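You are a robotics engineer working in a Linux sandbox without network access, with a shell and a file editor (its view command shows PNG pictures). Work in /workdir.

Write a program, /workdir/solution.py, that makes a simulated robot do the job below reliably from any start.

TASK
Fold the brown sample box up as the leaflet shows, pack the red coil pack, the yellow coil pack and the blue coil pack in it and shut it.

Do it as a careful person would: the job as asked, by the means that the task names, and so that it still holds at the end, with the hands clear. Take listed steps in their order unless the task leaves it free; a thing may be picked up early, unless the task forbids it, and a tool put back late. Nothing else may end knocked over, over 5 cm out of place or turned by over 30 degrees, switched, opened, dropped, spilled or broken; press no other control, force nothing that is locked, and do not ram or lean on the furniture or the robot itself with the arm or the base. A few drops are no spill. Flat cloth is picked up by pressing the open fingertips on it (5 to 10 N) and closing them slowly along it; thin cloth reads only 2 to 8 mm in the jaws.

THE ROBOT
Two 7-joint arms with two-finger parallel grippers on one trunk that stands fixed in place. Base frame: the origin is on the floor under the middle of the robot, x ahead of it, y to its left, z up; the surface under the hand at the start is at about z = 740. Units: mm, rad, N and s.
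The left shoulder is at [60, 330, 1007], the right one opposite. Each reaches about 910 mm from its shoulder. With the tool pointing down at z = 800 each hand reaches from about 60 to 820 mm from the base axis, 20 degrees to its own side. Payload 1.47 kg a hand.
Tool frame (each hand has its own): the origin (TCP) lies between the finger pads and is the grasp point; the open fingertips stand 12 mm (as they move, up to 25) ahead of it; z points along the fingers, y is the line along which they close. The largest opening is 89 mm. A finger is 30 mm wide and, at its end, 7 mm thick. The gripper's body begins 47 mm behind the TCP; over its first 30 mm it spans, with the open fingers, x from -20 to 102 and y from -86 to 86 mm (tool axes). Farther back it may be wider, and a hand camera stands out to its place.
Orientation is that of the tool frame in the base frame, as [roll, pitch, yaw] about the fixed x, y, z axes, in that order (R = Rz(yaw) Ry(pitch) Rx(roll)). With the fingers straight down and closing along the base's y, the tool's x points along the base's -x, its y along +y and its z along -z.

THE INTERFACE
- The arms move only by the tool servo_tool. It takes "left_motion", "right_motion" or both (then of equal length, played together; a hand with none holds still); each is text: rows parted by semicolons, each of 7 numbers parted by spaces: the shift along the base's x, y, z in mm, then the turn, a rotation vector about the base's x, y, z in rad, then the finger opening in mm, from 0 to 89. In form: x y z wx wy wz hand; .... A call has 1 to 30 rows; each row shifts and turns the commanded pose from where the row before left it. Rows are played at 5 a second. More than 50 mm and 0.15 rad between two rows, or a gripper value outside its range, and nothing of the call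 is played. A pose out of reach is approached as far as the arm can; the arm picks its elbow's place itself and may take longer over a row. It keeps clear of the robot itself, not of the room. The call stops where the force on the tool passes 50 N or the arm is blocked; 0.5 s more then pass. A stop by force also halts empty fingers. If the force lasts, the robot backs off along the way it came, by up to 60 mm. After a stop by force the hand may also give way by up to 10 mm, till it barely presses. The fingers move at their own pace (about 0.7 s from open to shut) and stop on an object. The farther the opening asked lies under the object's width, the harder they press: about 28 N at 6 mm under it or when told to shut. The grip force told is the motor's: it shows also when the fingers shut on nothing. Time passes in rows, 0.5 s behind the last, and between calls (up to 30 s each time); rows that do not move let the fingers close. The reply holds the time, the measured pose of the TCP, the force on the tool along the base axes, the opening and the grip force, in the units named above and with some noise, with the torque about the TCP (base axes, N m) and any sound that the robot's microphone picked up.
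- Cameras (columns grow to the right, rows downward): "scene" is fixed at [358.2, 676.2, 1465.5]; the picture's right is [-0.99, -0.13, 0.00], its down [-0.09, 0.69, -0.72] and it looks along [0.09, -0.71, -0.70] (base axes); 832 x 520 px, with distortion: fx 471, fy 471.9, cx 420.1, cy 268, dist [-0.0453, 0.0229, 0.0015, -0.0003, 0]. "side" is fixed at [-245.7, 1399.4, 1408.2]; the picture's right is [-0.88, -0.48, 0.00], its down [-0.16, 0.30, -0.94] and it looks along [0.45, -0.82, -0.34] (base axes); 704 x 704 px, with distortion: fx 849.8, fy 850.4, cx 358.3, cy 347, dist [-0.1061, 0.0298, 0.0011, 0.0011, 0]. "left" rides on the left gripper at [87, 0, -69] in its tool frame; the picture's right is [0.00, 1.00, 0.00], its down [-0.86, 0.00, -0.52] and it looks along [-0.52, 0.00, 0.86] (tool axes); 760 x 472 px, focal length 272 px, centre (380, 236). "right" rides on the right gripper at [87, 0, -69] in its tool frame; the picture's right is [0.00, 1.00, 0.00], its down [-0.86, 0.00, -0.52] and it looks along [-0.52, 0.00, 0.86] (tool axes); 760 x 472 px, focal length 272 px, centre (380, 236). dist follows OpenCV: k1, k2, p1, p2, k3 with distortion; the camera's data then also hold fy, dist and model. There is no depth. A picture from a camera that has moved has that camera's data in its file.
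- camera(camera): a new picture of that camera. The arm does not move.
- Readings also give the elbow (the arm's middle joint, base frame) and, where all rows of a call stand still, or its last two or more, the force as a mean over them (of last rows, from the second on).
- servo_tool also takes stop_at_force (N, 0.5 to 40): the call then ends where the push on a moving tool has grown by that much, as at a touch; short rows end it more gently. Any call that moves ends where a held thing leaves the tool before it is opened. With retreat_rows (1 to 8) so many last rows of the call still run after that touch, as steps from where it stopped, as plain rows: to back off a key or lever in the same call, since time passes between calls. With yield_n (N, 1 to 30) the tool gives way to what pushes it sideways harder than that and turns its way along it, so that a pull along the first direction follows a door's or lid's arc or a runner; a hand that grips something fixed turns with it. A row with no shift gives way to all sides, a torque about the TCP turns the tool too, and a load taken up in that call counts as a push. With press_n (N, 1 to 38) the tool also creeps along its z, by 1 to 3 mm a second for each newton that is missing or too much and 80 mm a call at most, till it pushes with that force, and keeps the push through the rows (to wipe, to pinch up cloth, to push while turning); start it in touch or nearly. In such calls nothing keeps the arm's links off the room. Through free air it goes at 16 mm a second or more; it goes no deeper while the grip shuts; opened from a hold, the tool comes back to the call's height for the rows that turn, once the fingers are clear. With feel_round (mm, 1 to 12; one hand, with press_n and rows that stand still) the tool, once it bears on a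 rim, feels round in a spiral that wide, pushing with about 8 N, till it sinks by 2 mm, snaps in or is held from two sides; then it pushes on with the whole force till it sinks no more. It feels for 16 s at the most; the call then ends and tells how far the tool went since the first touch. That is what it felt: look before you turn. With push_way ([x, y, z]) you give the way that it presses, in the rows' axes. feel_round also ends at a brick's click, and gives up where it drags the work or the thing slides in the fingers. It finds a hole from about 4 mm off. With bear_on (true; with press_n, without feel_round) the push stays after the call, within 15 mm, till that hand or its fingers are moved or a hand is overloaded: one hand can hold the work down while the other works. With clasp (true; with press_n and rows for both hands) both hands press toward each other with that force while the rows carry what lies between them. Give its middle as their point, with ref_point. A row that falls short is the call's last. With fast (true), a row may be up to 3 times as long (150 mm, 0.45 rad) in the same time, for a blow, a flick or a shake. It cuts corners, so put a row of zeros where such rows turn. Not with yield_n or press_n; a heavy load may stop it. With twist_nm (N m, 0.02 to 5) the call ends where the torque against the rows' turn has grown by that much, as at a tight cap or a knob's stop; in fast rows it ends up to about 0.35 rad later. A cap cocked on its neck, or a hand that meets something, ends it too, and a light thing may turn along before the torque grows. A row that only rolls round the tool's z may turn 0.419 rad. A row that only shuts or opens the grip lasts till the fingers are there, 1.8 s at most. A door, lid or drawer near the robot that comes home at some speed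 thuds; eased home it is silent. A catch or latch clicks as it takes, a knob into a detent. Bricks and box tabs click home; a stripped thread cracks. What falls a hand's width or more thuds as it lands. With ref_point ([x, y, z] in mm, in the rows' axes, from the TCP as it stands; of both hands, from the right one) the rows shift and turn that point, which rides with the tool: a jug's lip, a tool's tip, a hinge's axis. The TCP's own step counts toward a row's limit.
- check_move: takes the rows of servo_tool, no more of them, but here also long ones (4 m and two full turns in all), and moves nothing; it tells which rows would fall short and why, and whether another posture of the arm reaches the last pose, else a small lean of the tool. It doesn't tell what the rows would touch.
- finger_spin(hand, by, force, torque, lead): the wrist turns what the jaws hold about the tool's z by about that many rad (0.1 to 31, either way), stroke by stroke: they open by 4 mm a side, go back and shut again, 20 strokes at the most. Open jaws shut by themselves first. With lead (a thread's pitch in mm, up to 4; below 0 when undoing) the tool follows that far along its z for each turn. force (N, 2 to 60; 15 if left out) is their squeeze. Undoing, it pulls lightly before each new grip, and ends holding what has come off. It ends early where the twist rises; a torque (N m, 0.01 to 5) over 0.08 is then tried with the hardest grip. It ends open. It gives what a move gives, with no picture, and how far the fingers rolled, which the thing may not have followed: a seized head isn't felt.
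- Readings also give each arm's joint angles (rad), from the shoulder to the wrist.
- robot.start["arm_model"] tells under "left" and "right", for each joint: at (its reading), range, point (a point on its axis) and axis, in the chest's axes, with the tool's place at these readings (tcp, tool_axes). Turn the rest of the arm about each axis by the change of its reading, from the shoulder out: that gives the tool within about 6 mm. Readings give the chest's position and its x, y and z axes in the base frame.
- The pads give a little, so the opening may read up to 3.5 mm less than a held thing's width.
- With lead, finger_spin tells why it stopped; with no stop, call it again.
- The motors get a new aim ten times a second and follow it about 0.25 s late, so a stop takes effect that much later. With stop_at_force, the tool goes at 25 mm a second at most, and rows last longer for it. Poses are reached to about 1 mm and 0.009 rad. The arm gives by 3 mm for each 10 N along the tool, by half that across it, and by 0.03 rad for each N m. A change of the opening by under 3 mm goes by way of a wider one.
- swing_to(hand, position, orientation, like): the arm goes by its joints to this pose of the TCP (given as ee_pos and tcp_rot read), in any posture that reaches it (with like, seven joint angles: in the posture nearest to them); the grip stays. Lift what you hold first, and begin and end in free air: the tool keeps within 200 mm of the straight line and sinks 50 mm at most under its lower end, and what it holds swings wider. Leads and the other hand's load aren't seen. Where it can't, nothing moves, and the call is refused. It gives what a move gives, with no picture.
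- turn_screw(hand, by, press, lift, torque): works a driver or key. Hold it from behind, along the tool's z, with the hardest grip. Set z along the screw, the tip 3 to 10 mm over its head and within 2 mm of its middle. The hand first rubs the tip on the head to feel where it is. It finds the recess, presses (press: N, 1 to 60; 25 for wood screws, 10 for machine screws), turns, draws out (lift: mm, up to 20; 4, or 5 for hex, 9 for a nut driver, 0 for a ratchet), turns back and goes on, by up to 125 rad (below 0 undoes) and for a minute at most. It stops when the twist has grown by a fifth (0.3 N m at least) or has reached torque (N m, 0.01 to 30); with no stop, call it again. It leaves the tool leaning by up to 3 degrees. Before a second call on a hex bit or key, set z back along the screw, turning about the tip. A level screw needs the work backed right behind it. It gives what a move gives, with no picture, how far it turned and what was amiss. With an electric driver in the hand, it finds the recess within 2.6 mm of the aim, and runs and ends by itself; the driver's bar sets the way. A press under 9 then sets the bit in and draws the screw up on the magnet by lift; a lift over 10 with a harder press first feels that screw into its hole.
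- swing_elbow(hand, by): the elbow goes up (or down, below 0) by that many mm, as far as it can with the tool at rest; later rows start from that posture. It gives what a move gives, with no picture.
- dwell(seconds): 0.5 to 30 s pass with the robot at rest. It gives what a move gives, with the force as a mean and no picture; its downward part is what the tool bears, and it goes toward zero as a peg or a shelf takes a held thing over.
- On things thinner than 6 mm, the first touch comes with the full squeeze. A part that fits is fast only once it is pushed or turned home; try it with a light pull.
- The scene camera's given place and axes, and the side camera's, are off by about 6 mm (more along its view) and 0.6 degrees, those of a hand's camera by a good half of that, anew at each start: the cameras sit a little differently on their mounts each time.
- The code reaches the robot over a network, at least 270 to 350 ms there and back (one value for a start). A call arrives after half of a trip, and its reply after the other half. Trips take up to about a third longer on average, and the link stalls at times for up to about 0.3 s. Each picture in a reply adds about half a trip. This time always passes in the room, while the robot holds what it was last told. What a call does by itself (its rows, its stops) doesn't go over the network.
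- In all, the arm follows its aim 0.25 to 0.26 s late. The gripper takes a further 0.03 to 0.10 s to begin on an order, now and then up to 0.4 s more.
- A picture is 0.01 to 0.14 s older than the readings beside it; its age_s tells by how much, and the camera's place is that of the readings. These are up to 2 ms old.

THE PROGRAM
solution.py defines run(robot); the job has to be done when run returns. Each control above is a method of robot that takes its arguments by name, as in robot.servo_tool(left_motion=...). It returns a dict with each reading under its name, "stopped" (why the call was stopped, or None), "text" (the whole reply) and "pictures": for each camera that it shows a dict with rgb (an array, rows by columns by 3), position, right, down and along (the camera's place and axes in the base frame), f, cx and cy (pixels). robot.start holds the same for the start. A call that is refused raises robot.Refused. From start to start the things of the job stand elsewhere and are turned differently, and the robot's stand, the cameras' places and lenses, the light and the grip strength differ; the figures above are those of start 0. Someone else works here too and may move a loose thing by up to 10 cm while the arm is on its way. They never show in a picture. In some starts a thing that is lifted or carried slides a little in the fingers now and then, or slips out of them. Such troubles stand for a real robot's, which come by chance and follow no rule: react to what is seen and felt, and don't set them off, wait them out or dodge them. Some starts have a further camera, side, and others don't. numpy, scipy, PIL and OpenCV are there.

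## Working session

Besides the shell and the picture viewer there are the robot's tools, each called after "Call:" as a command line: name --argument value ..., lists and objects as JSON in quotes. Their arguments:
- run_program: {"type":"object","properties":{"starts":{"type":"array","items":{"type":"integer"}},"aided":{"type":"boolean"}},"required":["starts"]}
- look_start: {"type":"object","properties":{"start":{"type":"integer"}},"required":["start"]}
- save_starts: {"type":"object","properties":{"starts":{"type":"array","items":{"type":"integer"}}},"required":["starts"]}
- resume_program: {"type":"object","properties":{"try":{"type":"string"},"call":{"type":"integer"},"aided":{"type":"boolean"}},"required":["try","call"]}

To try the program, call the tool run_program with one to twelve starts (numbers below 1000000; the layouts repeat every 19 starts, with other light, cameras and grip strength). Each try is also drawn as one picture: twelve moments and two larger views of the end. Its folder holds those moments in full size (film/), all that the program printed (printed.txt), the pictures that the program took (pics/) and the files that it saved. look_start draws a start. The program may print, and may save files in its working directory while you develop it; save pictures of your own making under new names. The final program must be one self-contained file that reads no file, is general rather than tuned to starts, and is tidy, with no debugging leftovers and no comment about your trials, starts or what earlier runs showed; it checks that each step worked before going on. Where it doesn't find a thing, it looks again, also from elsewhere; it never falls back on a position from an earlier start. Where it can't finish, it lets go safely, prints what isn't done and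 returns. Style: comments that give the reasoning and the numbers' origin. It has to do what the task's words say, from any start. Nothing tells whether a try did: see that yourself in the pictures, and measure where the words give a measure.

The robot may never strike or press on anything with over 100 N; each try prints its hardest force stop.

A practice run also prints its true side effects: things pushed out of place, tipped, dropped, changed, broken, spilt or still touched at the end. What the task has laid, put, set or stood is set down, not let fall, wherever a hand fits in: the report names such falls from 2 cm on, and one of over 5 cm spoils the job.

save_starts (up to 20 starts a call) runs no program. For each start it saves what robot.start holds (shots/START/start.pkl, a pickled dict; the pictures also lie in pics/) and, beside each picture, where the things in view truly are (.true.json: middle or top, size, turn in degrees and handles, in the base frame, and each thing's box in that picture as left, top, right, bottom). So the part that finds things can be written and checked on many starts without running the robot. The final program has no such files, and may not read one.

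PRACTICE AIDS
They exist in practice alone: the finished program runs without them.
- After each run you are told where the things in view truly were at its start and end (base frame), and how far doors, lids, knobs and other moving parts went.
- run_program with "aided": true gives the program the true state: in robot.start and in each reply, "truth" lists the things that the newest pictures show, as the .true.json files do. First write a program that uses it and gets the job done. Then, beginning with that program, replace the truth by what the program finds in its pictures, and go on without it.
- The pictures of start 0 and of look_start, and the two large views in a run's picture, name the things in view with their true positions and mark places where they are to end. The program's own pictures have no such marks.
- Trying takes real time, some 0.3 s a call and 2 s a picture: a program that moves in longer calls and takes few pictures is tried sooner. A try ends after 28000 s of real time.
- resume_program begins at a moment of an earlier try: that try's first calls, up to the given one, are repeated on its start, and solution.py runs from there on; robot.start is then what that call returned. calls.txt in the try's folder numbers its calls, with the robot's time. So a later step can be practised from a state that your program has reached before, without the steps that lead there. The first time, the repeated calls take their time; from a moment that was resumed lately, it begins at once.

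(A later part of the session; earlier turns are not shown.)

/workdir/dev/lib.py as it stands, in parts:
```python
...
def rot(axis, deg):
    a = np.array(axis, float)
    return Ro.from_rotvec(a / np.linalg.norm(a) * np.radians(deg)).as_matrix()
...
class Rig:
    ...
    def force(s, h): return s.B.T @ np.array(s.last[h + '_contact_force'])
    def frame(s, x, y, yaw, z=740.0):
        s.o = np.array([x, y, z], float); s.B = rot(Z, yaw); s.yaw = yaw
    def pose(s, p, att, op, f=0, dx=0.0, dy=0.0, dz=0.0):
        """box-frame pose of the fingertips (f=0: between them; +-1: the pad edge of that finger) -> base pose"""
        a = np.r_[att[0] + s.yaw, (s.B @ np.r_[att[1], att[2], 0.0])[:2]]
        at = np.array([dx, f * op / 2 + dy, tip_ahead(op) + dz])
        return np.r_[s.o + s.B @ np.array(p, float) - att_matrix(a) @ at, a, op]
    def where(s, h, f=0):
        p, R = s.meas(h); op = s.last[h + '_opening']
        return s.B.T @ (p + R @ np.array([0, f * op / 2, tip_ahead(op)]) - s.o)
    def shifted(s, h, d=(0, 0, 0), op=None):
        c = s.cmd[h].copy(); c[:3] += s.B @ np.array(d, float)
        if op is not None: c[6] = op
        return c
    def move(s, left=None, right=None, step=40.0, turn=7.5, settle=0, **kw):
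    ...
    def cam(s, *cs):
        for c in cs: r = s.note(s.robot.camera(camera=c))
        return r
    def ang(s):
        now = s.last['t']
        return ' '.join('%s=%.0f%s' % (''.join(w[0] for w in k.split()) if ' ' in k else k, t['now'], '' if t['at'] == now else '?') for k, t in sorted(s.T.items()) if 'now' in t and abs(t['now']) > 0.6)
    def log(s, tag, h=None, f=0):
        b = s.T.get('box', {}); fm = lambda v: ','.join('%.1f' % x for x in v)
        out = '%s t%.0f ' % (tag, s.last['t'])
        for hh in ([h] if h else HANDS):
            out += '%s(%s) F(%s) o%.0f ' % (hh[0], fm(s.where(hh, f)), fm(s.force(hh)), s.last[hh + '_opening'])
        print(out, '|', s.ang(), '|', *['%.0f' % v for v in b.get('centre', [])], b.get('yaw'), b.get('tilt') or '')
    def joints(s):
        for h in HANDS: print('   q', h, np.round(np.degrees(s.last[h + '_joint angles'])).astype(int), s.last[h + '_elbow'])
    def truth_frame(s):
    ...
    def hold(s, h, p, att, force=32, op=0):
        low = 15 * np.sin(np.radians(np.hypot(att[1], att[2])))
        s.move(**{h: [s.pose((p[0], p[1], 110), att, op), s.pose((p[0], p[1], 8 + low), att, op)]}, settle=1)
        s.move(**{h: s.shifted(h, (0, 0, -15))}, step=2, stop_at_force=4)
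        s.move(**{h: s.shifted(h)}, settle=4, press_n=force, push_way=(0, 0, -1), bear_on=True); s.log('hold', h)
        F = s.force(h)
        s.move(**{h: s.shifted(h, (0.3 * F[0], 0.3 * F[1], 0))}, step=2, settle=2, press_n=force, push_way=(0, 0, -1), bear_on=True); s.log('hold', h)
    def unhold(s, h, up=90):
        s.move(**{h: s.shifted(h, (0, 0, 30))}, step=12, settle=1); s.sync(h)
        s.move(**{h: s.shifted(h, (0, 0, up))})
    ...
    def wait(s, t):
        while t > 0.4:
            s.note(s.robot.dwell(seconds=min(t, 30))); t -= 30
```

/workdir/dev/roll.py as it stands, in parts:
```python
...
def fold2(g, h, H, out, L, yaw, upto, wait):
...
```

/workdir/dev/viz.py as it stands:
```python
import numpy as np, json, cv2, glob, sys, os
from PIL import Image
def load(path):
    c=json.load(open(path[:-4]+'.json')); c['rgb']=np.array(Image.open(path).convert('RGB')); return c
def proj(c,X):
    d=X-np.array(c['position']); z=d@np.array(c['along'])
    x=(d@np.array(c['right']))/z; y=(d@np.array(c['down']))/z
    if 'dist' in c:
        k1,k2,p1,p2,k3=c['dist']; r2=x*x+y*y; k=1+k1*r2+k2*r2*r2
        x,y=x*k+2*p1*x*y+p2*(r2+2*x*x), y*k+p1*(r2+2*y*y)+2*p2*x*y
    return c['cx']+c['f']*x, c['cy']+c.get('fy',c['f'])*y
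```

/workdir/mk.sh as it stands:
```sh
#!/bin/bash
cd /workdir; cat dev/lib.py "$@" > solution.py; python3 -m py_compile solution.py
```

View /workdir/pics/rect.png

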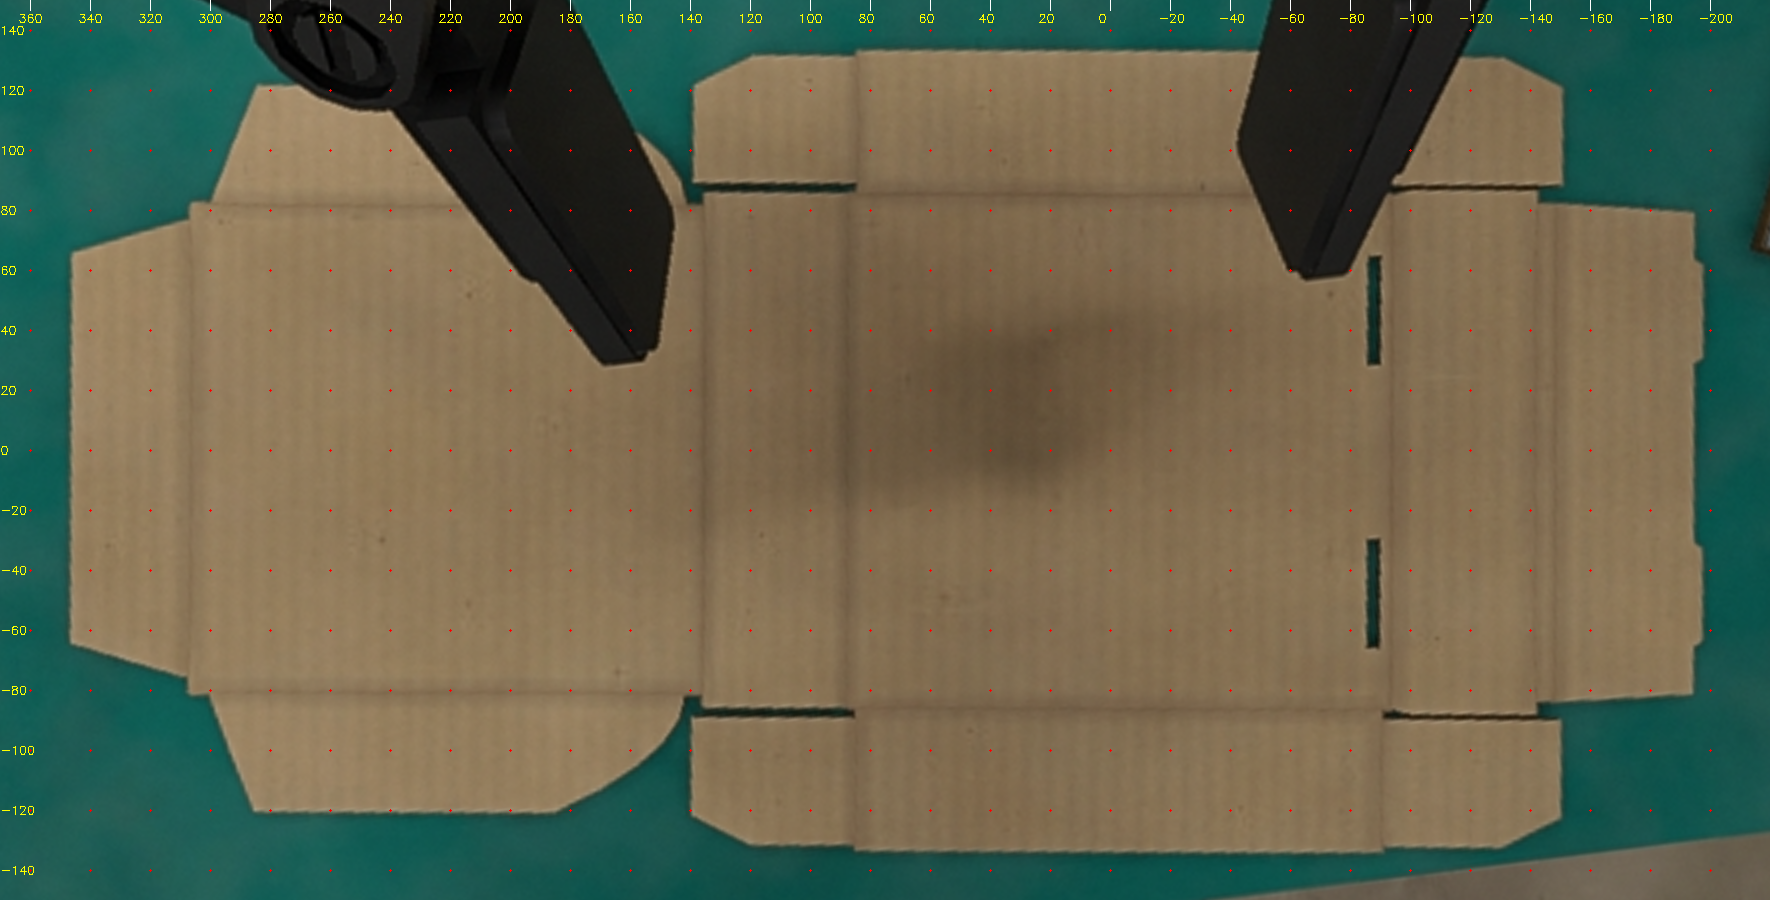

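```bash
cd /workdir; cut -c1-200 runs/022_start17/printed.txt | grep -E "^(B1|p[0-9]|again|open|top|   ! h|raised|free t2|free t4)"; ls runs/022_start17/pics runs/022_start17/film
```

```text
B100 t191 r 36.6 gap -0.9 F -0.9 2.5 o46 fw=89 iw=10 lfe=91 ls=89 rfe=94 rs=89 wt=86
B115 t192 r 36.4 gap -0.8 F -0.8 3.3 o44 fw=91 iw=14 lfe=92 ls=90 rfe=94 rs=90 wt=96
B130 t194 r 36.5 gap -1.2 F 0.9 1.9 o40 fw=91 iw=22 lfe=92 ls=90 rfe=93 rs=91 wt=98
B142 t196 r 38.3 gap -1.2 F 1.4 0.4 o36 fw=90 iw=37 lfe=91 ls=90 rfe=91 rs=91 wt=98
B152 t197 r 37.8 gap -1.0 F 1.5 1.8 o32 fw=90 iw=44 lfe=90 ls=90 rfe=90 rs=90 wt=97
p22 t200 r 34.9 gap -1.0 F 3.0 5.0 o23 fw=90 iw=59 lfe=90 ls=90 rfe=90 rs=90 wt=98
p16 t202 r 34.9 gap -1.2 F 5.2 2.5 o22 fw=89 iw=63 lfe=90 ls=90 rfe=90 rs=90 wt=96
p10 t204 r 34.2 gap -1.6 F 7.7 -0.1 o19 fw=89 iw=75 lfe=90 ls=90 rfe=90 rs=90 wt=88
p0 t206 r 34.2 gap -1.6 F 7.2 -0.9 o18 fw=89 iw=80 lfe=90 ls=90 rfe=90 rs=90 wt=85
again t208 r 45.7 gap -1.7 F 1.7 1.2 o30 fw=88 iw=67 lfe=90 ls=90 rfe=90 rs=90 wt=88
p22 t211 r 39.3 gap -1.9 F 0.1 1.4 o23 fw=89 iw=72 lfe=90 ls=89 rfe=90 rs=89 wt=89
p16 t213 r 38.8 gap -1.9 F 3.0 -3.1 o19 fw=89 iw=82 lfe=90 ls=89 rfe=90 rs=89 wt=83
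p10 t216 r 37.7 gap -1.4 F 3.6 -3.0 o14 bw=1 fw=89 iw=100 lfe=90 ls=89 rfe=90 rs=89 wt=73
p0 t217 r 36.2 gap -1.4 F -2.2 -3.1 o10 bw=1 fw=90 iw=109 lfe=90 ls=89 rfe=90 rs=88 wt=71
open t219 r 34.4 gap 13.2 F 1.1 0.0 o40 fw=90 iw=101 lfe=90 ls=89 rfe=90 rs=89 wt=78
free t220 r -38.4 gap 16.0 F 0.4 0.2 o40 fw=90 iw=100 lfe=90 ls=89 rfe=90 rs=89 wt=79
   ! heard: click, click
top t226 r -0.6 gap -2.5 F -2.8 16.5 o0 fw=90 iw=96 lfe=90 ls=89 rfe=91 rs=89 wt=83
top t226 r(-0.9,-85.5,51.0) F(-5.2,-2.8,16.5) o0  | fw=90 iw=96 lbe=-17 lfe=90 ls=89 rbe=-12 rfe=91 rs=89 wt=83 | 424 192 741 0.0 
free t227 r -41.4 gap -2.2 F -0.1 0.5 o0 fw=89 iw=95 lfe=90 ls=89 rfe=90 rs=89 wt=84
free t250 l(46.9,114.4,90.0) F(-0.1,-0.4,0.8) o42  | fw=90 iw=96 lbe=-17? lfe=90 ls=89 rbe=84 rfe=90 rs=90 wt=84 | 423 192 741 1.0 
free t262 l(-49.5,114.6,91.9) F(0.4,-0.4,0.3) o41  | fw=90 iw=96 lbe=83 lfe=90 ls=90 rbe=84 rfe=90 rs=90 wt=84 | 423 192 742 1.0 
raised t402 [ 85.6 216.7 125.4] F [-0.7  2.  -1.2] Fr [ 1.7 -2.3  1.2] fw=90 iw=96 lbe=83? llw=80? ls=89 lid=8 lf=103 rbe=84 rlw=89 rs=89 wt=85 [424.0, 194.0, 745.0] 2
free t407 [ 85.8 250.1 166. ] F [-0.3 -0.6 -0.9] Fr [ 0.4  0.  -0.4] fw=90 iw=96 lbe=83 llw=80? ls=89 lid=-2? lf=103 rbe=84 rlw=82 rs=89 wt=85 [421.0, 195.0, 742.0] 0
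free t428 [ -0.3 289.5 152.3] F [ 0.7  0.1 -0.1] Fr [0.2 0.1 0.5] bw=6? fw=90 iw=96 lbe=83? llw=80 ls=89 lid=-2 lf=103 rbe=84? rlw=82 rs=89 wt=85 [421.0, 195.0, 742.0] 0
runs/022_start17/film:
00_0s.png
01_23s.png
02_48s.png
03_69s.png
04_101s.png
05_135s.png
06_179s.png
07_226s.png
08_283s.png
09_335s.png
10_408s.png
11_455s.png

runs/022_start17/pics:
000_left.json
000_left.png
000_right.json
000_right.png
000_scene.json
000_scene.png
000_side.json
000_side.png
013_right.json
013_right.png
014_left.json
014_left.png
015_scene.json
015_scene.png
023_right.json
023_right.png
063_right.json
063_right.png
115_right.json
115_right.png
121_left.json
121_left.png
138_left.json
138_left.png
139_right.json
139_right.png
170_left.json
170_left.png
196_left.json
196_left.png
197_scene.json
197_scene.png
210_right.json
210_right.png
211_scene.json
211_scene.png
215_right.json
215_right.png
216_scene.json
216_scene.png
```

```bash
cd /workdir; python3 - <<'E'
import sys; sys.path.insert(0,'dev')
from viz import *
import glob
# best leaflet view: largest box in true.json
best=[]
for f in glob.glob('shots/*/pics/*.true.json'):
    for t in json.load(open(f))['things']:
        if 'leaflet' in t['name']:
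            b=t['box']; best.append(((b[2]-b[0])*(b[3]-b[1]),f,t))
best.sort(key=lambda x:-x[0])
for b in best: print(b[0],b[1],b[2]['centre'],b[2].get('size'),b[2].get('yaw'),b[2]['box'])
E
```

```text
117425 shots/12/pics/000_left.true.json [663.0, 198.0, 873.0] [420.0, 193.0, 265.0] -98.0 [375, 167, 760, 472]
91450 shots/13/pics/000_side.true.json [708.0, 184.0, 873.0] [420.0, 193.0, 265.0] -89.0 [16, 139, 311, 449]
89775 shots/13/pics/000_left.true.json [708.0, 184.0, 873.0] [420.0, 193.0, 265.0] -89.0 [154, 247, 553, 472]
82731 shots/14/pics/000_side.true.json [693.0, 147.0, 873.0] [420.0, 193.0, 265.0] -94.0 [-10, 149, 243, 476]
78144 shots/12/pics/000_side.true.json [663.0, 198.0, 873.0] [420.0, 193.0, 265.0] -98.0 [13, 232, 309, 496]
76744 shots/12/pics/000_scene.true.json [663.0, 198.0, 873.0] [420.0, 193.0, 265.0] -98.0 [141, 180, 353, 542]
76440 shots/2/pics/000_side.true.json [718.0, 156.0, 873.0] [420.0, 193.0, 265.0] -84.0 [437, 158, 710, 438]
75591 shots/7/pics/000_left.true.json [694.0, 94.0, 873.0] [420.0, 193.0, 265.0] -96.0 [218, 228, 551, 455]
73245 shots/8/pics/000_scene.true.json [730.0, 96.0, 873.0] [420.0, 193.0, 265.0] -95.0 [173, 41, 458, 298]
70896 shots/8/pics/000_right.true.json [730.0, 96.0, 873.0] [420.0, 193.0, 265.0] -95.0 [424, 261, 760, 472]
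70180 shots/13/pics/000_right.true.json [708.0, 184.0, 873.0] [420.0, 193.0, 265.0] -89.0 [441, 252, 760, 472]
69664 shots/2/pics/000_right.true.json [718.0, 156.0, 873.0] [420.0, 193.0, 265.0] -84.0 [449, 248, 760, 472]
68619 shots/14/pics/000_scene.true.json [693.0, 147.0, 873.0] [420.0, 193.0, 265.0] -94.0 [355, -6, 612, 261]
65912 shots/8/pics/000_left.true.json [730.0, 96.0, 873.0] [420.0, 193.0, 265.0] -95.0 [219, 256, 527, 470]
57360 shots/7/pics/000_scene.true.json [694.0, 94.0, 873.0] [420.0, 193.0, 265.0] -96.0 [174, 116, 413, 356]
57354 shots/14/pics/000_right.true.json [693.0, 147.0, 873.0] [420.0, 193.0, 265.0] -94.0 [518, 235, 760, 472]
57096 shots/7/pics/000_side.true.json [694.0, 94.0, 873.0] [420.0, 193.0, 265.0] -96.0 [55, 224, 299, 458]
55596 shots/8/pics/000_side.true.json [730.0, 96.0, 873.0] [420.0, 193.0, 265.0] -95.0 [86, 203, 312, 449]
54900 shots/7/pics/000_right.true.json [694.0, 94.0, 873.0] [420.0, 193.0, 265.0] -96.0 [516, 247, 760, 472]
52923 shots/2/pics/000_left.true.json [718.0, 156.0, 873.0] [420.0, 193.0, 265.0] -84.0 [229, 258, 528, 435]
51156 shots/13/pics/000_scene.true.json [708.0, 184.0, 873.0] [420.0, 193.0, 265.0] -89.0 [198, 162, 372, 456]
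49392 shots/14/pics/000_left.true.json [693.0, 147.0, 873.0] [420.0, 193.0, 265.0] -94.0 [244, 240, 538, 408]
40548 shots/2/pics/000_scene.true.json [718.0, 156.0, 873.0] [420.0, 193.0, 265.0] -84.0 [188, 94, 374, 312]
16284 shots/12/pics/000_right.true.json [663.0, 198.0, 873.0] [420.0, 193.0, 265.0] -98.0 [642, 205, 760, 343]
```

```bash
cd /workdir; python3 - <<'E'
import sys; sys.path.insert(0,'dev')
from viz import *
c=load('shots/8/pics/000_scene.png')
yaw=np.radians(-95); C=np.array([730,96,740.]); ax=np.array([np.cos(yaw),np.sin(yaw),0]); ay=np.array([-np.sin(yaw),np.cos(yaw),0])
s,t=np.meshgrid(np.linspace(-215,215,1290),np.linspace(1.05,-0.05,900))
P=C+s[...,None]*ax+(-96*(1-t))[...,None]*ay+(265*t)[...,None]*np.array([0,0,1])
x,y=proj(c,P); cv2.imwrite('pics/leaf.png',cv2.remap(c['rgb'],x.astype('f'),y.astype('f'),cv2.INTER_CUBIC)[...,::-1])
tiles=[]
for k in range(19):
    c=load(f'shots/{k}/pics/000_scene.png')
    Y,X=np.meshgrid(np.arange(700,-500,-3.),np.arange(900,150,-3.))
    P=np.stack([X,Y,X*0+740],-1); x,y=proj(c,P); im=cv2.remap(c['rgb'],x.astype('f'),y.astype('f'),cv2.INTER_LINEAR)
    for gx in range(200,900,100): im[int((900-gx)/3),::6]=(255,0,0)
    for gy in range(-400,700,200): im[::6,int((700-gy)/3)]=(255,0,0)
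    cv2.putText(im,str(k),(5,20),0,0.7,(255,255,0),2); tiles.append(im)
tiles.append(tiles[0]*0)
cv2.imwrite('pics/tops.png',np.vstack([np.hstack(tiles[i:i+4]) for i in range(0,20,4)])[...,::-1])
E
```

```text
(no output)
```

View /workdir/pics/leaf.png

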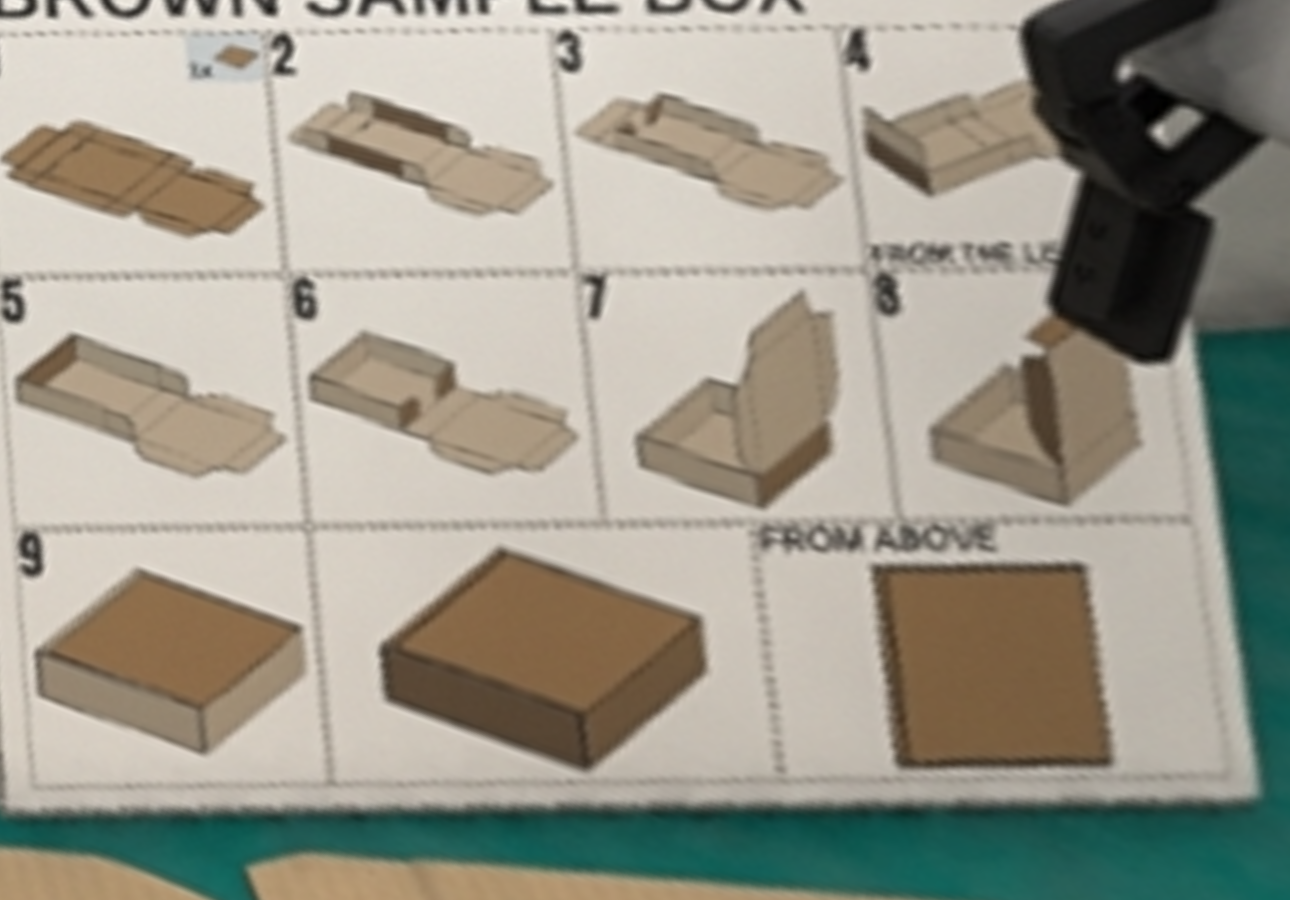

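View /workdir/pics/tops.png

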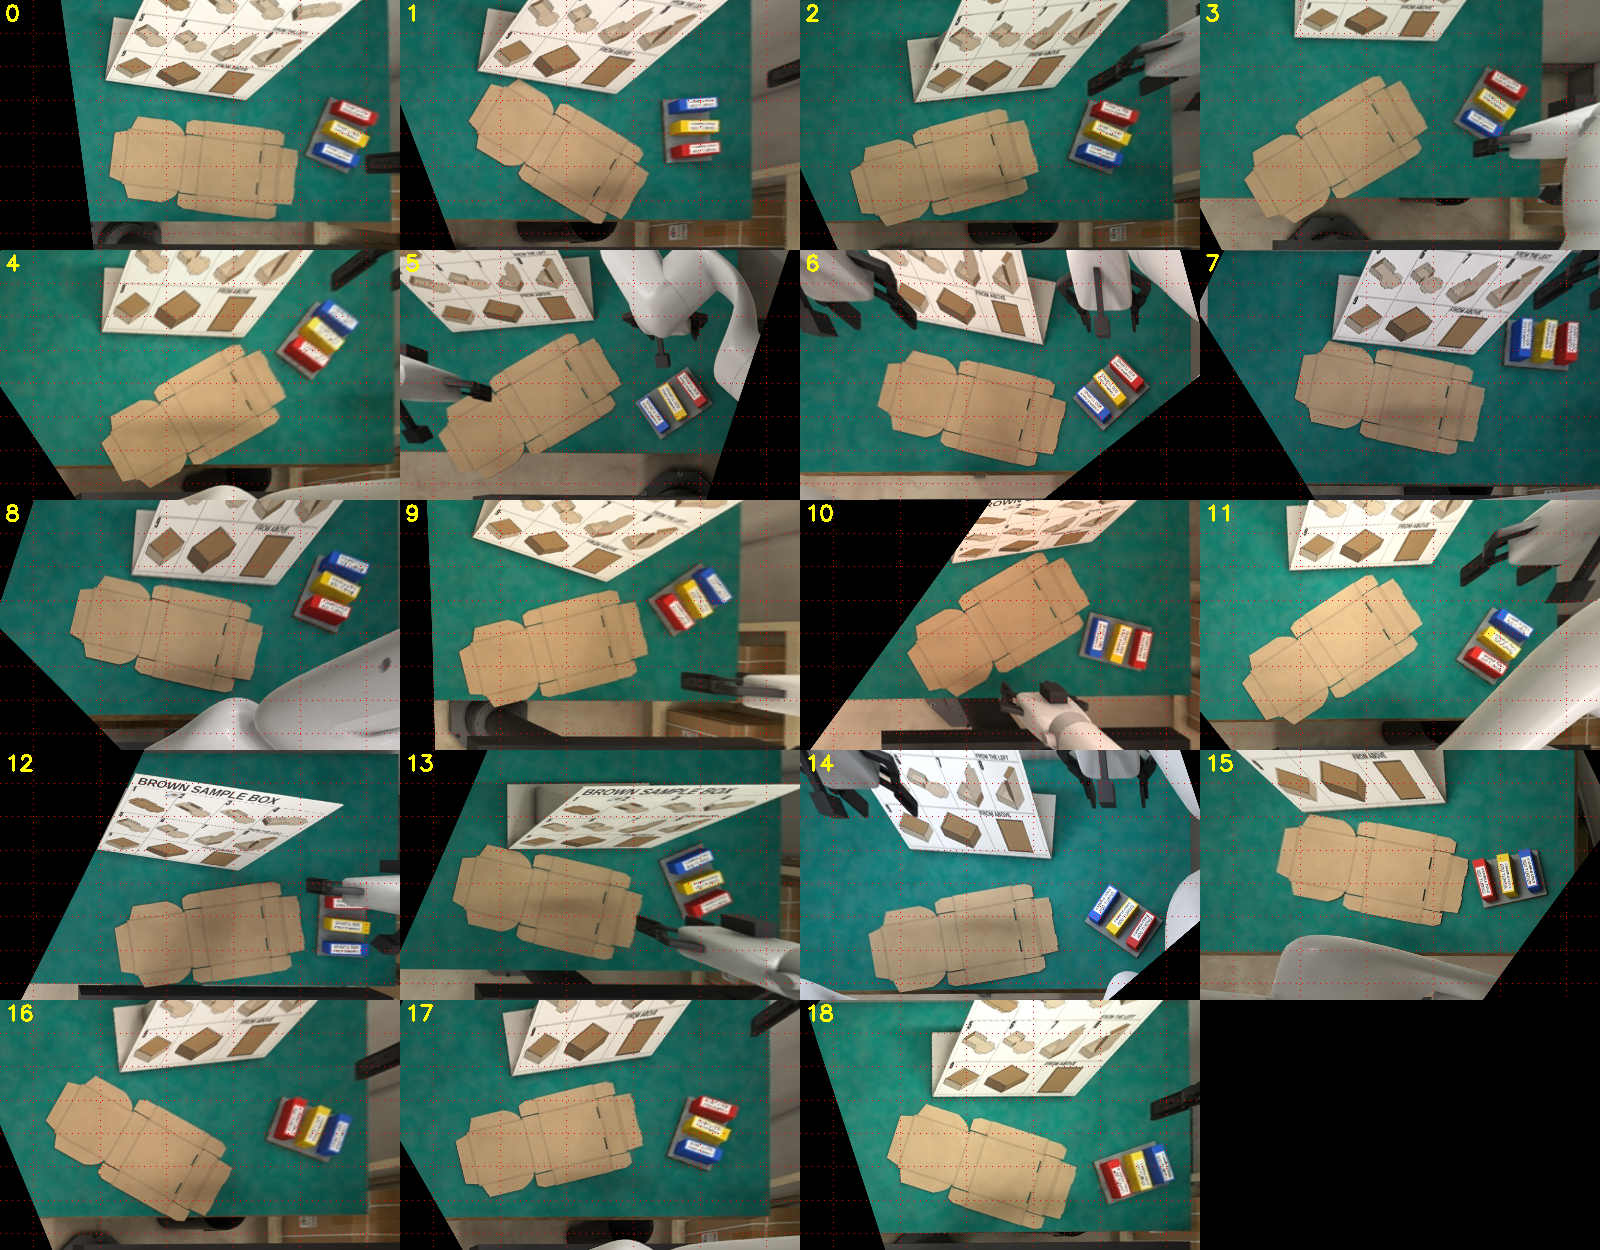

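```bash
cd /workdir
awk '{print substr($0,1,110)}' runs/022_start17/calls.txt | sed -n '115,140p'
```

```text
115 290.3 s servo_tool
116 291.7 s servo_tool
117 293.6 s servo_tool
118 295.3 s servo_tool
119 297.3 s servo_tool
120 300.4 s servo_tool
121 302.0 s servo_tool
122 303.2 s servo_tool
123 307.7 s servo_tool
124 314.5 s dwell
125 317.2 s servo_tool
126 319.6 s servo_tool
127 321.2 s servo_tool
128 322.8 s servo_tool
129 324.8 s servo_tool
130 327.9 s servo_tool
131 329.5 s servo_tool
132 330.8 s servo_tool
133 335.2 s servo_tool
134 342.0 s dwell
135 344.7 s servo_tool
136 347.9 s servo_tool
137 348.2 s camera
138 350.5 s servo_tool
139 352.2 s servo_tool
140 353.9 s servo_tool
```

```bash
cd /workdir; sed -n '98,108p' runs/022_start17/calls.txt; cat > dev/late.py <<'E'
HB = np.array([0, 90.7, 1.5])
def tipped(g, a, op, z=20, u=0):
    """hand on the front wall, tray tipped by a about the back crease"""
    return g.pose(HB + rot(X, -a) @ (np.array([u, -88.3, z]) - HB), (0, 0, a), op)
def tlog(g, tag, h='left', f=0):
    b = g.T['box']
    print(tag, 't%.0f' % g.last['t'], np.round(g.where(h, f), 1), 'F', np.round(g.force(h), 1), 'o%.0f' % g.last[h + '_opening'], ' '.join(a for a in g.ang().split() if not a.startswith(('lfe', 'rfe'))), b['centre'], b.get('yaw'), b.get('tilt'))
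def back_frame(g):
    t = g.T['back wall']; yaw = np.degrees(np.arctan2(t['axis'][1], t['axis'][0]))
    k = [n for n in ('left lid wing', 'right lid wing') if n in g.T and g.T[n]['at'] == g.last['t']]
    if len(k) == 2:
        d = np.array(g.T[k[1]]['pivot']) - g.T[k[0]]['pivot']; yaw = np.degrees(np.arctan2(d[1], d[0]))
    if t['at'] != g.last['t']: print('stale'); return
    g.frame(*(np.array(t['pivot'][:2]) - rot(Z, yaw)[:2, :2] @ [0, 90.7]), yaw)
def tip_up(g):
    h = 'left'
    g.move(left=[tipped(g, 0, 40, 110), tipped(g, 0, 40)], settle=2); g.move(left=tipped(g, 0, 0), settle=3); tlog(g, 'pinch')
    for a in (30, 60, 80, 92):
        g.move(left=[tipped(g, b, 0) for b in np.arange(a - 20, a + 1, 5)], settle=1); tlog(g, 'tip%d' % a)
    g.cam('scene'); g.wait(7); tlog(g, 'held'); g.joints()
    g.move(left=[tipped(g, b, 0) for b in range(90, 44, -5)], settle=1); tlog(g, 'back')
    g.move(left=tipped(g, 45, 40), settle=3); g.move(left=tipped(g, 45, 40, 110)); tlog(g, 'free')
def tip_down(g):
    a = g.T['back wall']['now']
    g.move(left=[tipped(g, a, 50, 110), tipped(g, a, 50)], settle=2); g.move(left=tipped(g, a, 0), settle=3); tlog(g, 'pinch')
    g.move(left=[tipped(g, b, 0) for b in np.linspace(a, 0, 12)], settle=2); tlog(g, 'down')
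    g.move(left=tipped(g, 0, 40), settle=3); g.move(left=tipped(g, 0, 40, 150)); tlog(g, 'free')
def lid_pt(b, l, r, off=1.5):
    d = lambda a: np.array([0, np.cos(np.radians(a)), np.sin(np.radians(a))])
    return HB + 48.3 * d(b) + r * d(b + l) + off * d(b + l - 90)
def step8(g):
    g.move(left=g.pose((0, 330, 260), (0, 0, 0), 89)); g.cam('left'); back_frame(g)
    g.move(right=[g.pose((0, 0, 300), (0, 0, -20), 0), g.pose((0, 185, 260), (0, 0, -20), 0)], left=g.pose((0, 400, 200), (90, 0, 0), 89))
    g.hold('right', (0, 190), (0, 0, -20)); g.cam('left', 'right'); g.truth_frame = lambda: back_frame(g); back_frame(g)
    fold2(g, 'left', (82, 270, 0), X, 39, 90, 150, 6); fold2(g, 'left', (-82, 270, 0), -X, 39, 90, 150, 6)
    g.move(left=g.pose((0, 330, 150), (0, 0, 0), 89)); g.cam('left')
    fold2(g, 'left', (0, 312.3, 0), Y, 36.7, 0, 178, 8)
    g.move(left=g.pose((0, 400, 260), (0, 0, 0), 50)); g.unhold('right', 250); g.move(right=g.pose((0, -200, 300), (0, 0, 0), 40))
    g.move(left=g.pose((0, 150, 280), (0, 0, 30), 50)); g.cam('left', 'right'); back_frame(g); tlog(g, 'tipped')
    tip_down(g); del g.truth_frame
E
cat > dev/e7.py <<'E'
def run(robot):
    g = Rig(robot); g.truth_frame(); g.log('resumed')
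    g.move(right=g.shifted('right', op=40), settle=3); g.move(right=[g.shifted('right', (0, 0, 120)), g.pose((0, -280, 200), (0, 0, 0), 40)], left=g.pose((0, 50, 200), (0, 0, 0), 40))
    g.cam('left', 'right'); g.truth_frame()
    tip_up(g); step8(g); g.cam('left', 'scene')
E
./mk.sh dev/front.py dev/roll.py dev/late.py dev/e7.py
```

```text
98 249.5 s servo_tool
99 252.0 s servo_tool
100 256.6 s servo_tool
101 262.4 s servo_tool
102 264.5 s servo_tool
103 266.7 s servo_tool
104 271.6 s servo_tool
105 273.9 s servo_tool
106 275.9 s servo_tool
107 277.7 s servo_tool
108 279.3 s servo_tool
```

Call:
resume_program --try "022_start17" --call 101 --aided true

```text
start 17: the program ran to its end; ended at 420 s after 70 calls; force stops 1, the hardest at 50 N; side effects: none; picture: runs/023_start17/film.png
truly, at the start (base frame, mm): brown sample box middle [491.0, 174.0, 741.0], turned 14.0 degrees; red coil pack middle [554.0, -221.0, 757.0], turned 72.0 degrees; brown sample box inside top [491.0, 175.0, 743.0], turned 14.0 degrees; yellow coil pack middle [491.0, -198.0, 757.0], turned 67.0 degrees; blue coil pack middle [429.0, -176.0, 757.0], turned 71.0 degrees; sample board middle [491.0, -198.0, 743.0], turned 70.0 degrees; brown sample box left side middle [384.0, 148.0, 741.0], turned to 0.0 degrees (shut 90.0, open 0.0); brown sample box front wall middle [518.0, 61.0, 741.0], turned to -0.0 degrees (shut 90.0, open 0.0); brown sample box left front ear middle [411.0, 34.0, 741.0], turned to -0.0 degrees (shut 90.0, open 0.0); brown sample box wall top middle [525.0, 35.0, 741.0], turned to -0.0 degrees (shut 90.0, open 0.0); brown sample box inner wall middle [531.0, 8.0, 741.0], turned to 0.0 degrees (shut 90.0, open 0.0); brown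 sample box left back ear middle [357.0, 260.0, 741.0], turned to 0.0 degrees (shut 90.0, open 0.0); brown sample box back wall middle [464.0, 286.0, 741.0], turned to -0.0 degrees (shut 90.0, open 0.0); brown sample box right side middle [599.0, 200.0, 741.0], turned to 0.0 degrees (shut 90.0, open 0.0); brown sample box right front ear middle [626.0, 85.0, 741.0], turned to -0.0 degrees (shut 90.0, open 0.0); brown sample box right back ear middle [572.0, 312.0, 741.0], turned to 0.0 degrees (shut 90.0, open 0.0)
truly, at the end (base frame, mm): brown sample box middle [374.0, 174.0, 742.0], turned -1.0 degrees; red coil pack middle [554.0, -221.0, 757.0], turned 72.0 degrees; brown sample box inside top [374.0, 175.0, 743.0], turned -1.0 degrees; yellow coil pack middle [491.0, -198.0, 757.0], turned 67.0 degrees; blue coil pack middle [429.0, -176.0, 757.0], turned 71.0 degrees; brown sample box right front ear middle [435.0, 81.0, 771.0], turned to 82.8 degrees (shut 90.0, open 0.0); brown sample box left front ear middle [313.0, 85.0, 768.0], turned to 86.6 degrees (shut 90.0, open 0.0); brown sample box front wall middle [372.0, 58.0, 742.0], turned to 0.0 degrees (shut 90.0, open 0.0); brown sample box wall top middle [371.0, 31.0, 742.0], turned to -0.1 degrees (shut 90.0, open 0.0); brown sample box inner wall middle [371.0, 4.0, 742.0], turned to 0.5 degrees (shut 90.0, open 0.0); brown sample box right side middle [465.0, 172.0, 765.0], turned to 78.6 degrees (shut 90.0, open 0.0); brown sample box left side middle [286.0, 175.0, 766.0], turned to 85.6 degrees (shut 90.0, open 0.0); brown sample box back wall middle [376.0, 289.0, 742.0], turned to -0.0 degrees (shut 90.0, open 0.0); brown sample box right back ear middle [471.0, 287.0, 764.0], turned to -7.2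 degrees (shut 90.0, open 0.0); brown sample box left back ear middle [280.0, 290.0, 765.0], turned to -16.6 degrees (shut 90.0, open 0.0); sample board middle [491.0, -198.0, 743.0], turned 70.0 degrees
truly, parts that move: brown sample box left side turns from 90 (shut) to 0 (open) degrees: 0 at the start, 0 to 148.7 on the way, 85.6 at the end; brown sample box front wall turns from 90 (shut) to 0 (open) degrees: -0 at the start, -0 to 0.2 on the way, 0 at the end; brown sample box left front ear turns from 90 (shut) to 0 (open) degrees: -0 at the start, -36.5 to 165.7 on the way, 86.6 at the end; brown sample box wall top turns from 90 (shut) to 0 (open) degrees: -0 at the start, -0.6 to -0 on the way, -0.1 at the end; brown sample box inner wall turns from 90 (shut) to 0 (open) degrees: 0 at the start, 0 to 0.6 on the way, 0.5 at the end; brown sample box left back ear turns from 90 (shut) to 0 (open) degrees: 0 at the start, -36.5 to 0.2 on the way, -16.6 at the end; brown sample box back wall turns from 90 (shut) to 0 (open) degrees: -0 at the start, -0.2 to 0.4 on the way, -0 at the end; brown sample box right side turns from 90 (shut) to 0 (open) degrees: 0 at the start, 0 to 146.7 on the way, 78.6 at the end
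.2) F(-5.9,1.3,5.0) o89  | lbe=-17 lfe=87 ls=86 rbe=-7 rfe=83 rlw=84 rs=79 | 377 180 742 0.0 
 first t339 l(-118.8,269.2,6.7) F(-13.1,6.6,-0.9) o89  | lbe=-17 lfe=87 llw=9 ls=86 rbe=-7 rfe=83 rlw=84 rs=79 | 378 179 742 0.0 
 lifted t342 l(-110.0,268.3,23.8) F(-12.5,2.8,3.1) o89  | lbe=-17 lfe=87 llw=35 ls=86 rbe=-7 rfe=83 rlw=84 rs=79 | 378 179 742 0.0 
 let go t344 l(-127.1,269.3,24.7) F(-0.1,0.1,0.6) o89  | lbe=-17 lfe=87 llw=12 ls=86 rbe=-7 rfe=83 rlw=84 rs=79 | 378 179 742 0.0 
over t356 l(-58.5,270.7,19.8) F(-2.7,-0.9,3.9) o41  | lbe=-17 lfe=87 llw=137 ls=86 rbe=-7 rfe=83 rlw=84 rs=79 | 378 179 742 -1.0 
free t359 l(-97.9,269.9,91.4) F(-0.4,-0.1,0.3) o40  | lbe=-17 lfe=87 llw=81 ls=86 rbe=-7 rfe=83 rlw=84 rs=79 | 378 179 742 -1.0 
 edge t368 l(-1.7,350.6,0.3) F(-2.0,5.9,3.1) o89  | lbe=-17 lfe=87 llw=81 ls=86 rbe=-7 rfe=83 rlw=84 rs=79 | 378 179 742 -1.0 
 first t370 l(-1.4,349.3,9.6) F(-1.7,12.5,-0.1) o89  | lbe=-17 lfe=87 llw=81 ls=86 lf=14 rbe=-7 rfe=83 rlw=84 rs=79 | 378 179 742 -1.0 
 lifted t373 l(-1.8,341.0,25.4) F(-4.3,12.0,5.6) o89  | lbe=-17 lfe=87 llw=81 ls=86 lf=40 rbe=-7 rfe=83 rlw=84 rs=79 | 378 178 742 -1.0 
 let go t375 l(-1.4,355.3,22.1) F(-0.1,-0.8,-0.8) o88  | lbe=-17 lfe=87 llw=81 ls=86 lf=15 rbe=-7 rfe=83 rlw=84 rs=79 | 378 178 742 -1.0 
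over t390 l(3.3,290.6,16.8) F(-4.0,12.7,21.5) o41  | lbe=-17 lfe=87 llw=81 ls=86 lf=145 rbe=-7 rfe=83 rlw=84 rs=79 | 378 178 742 -1.0 
free t393 l(-0.3,329.3,93.6) F(0.5,1.4,0.4) o40  | lbe=-17 lfe=87 llw=81 ls=86 lf=86 rbe=-7 rfe=83 rlw=84 rs=79 | 378 178 742 -1.0 
tipped t404 [  1.7 153.8 281. ] F [ 0.1  0.7 -0.1] o50 lbe=-17 llw=80 ls=86? lf=86 rbe=-7 rlw=84 rs=79? [374.0, 174.0, 742.0] -1.0 0
   ! left hand out of reach, approached as far as the arm can: row 8 (row 8: the arm would meet the other arm; short by 6.0 mm and 0.017 rad)
   ! left hand out of reach, approached as far as the arm can: row 1 (row 1: the arm would meet the other arm; short by 10.0 mm and 0.0 rad)
pinch t411 [  0.5 -85.2  89.7] F [0.7 0.2 0.2] o0 lbe=-17 llw=80? ls=86 lf=86? rbe=-7 rlw=84? rs=79 [374.0, 174.0, 742.0] -1.0 0
down t415 [ -0.  -87.5  20.8] F [-0.1  0.2  1. ] o0 lbe=-17 llw=80? ls=86 lf=86? rbe=-7 rlw=84? rs=79 [374.0, 174.0, 742.0] -1.0 0
   ! left hand out of reach, approached as far as the arm can: row 2 (row 2: the arm would meet the other arm; short by 22.0 mm and 0.0 rad)
free t419 [  1.9 -87.2  66.2] F [ 0.4 -0.1  0. ] o40 lbe=-17 llw=80? ls=86 lf=86? rbe=-7 rlw=84? rs=79 [374.0, 174.0, 742.0] -1.0 0
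```

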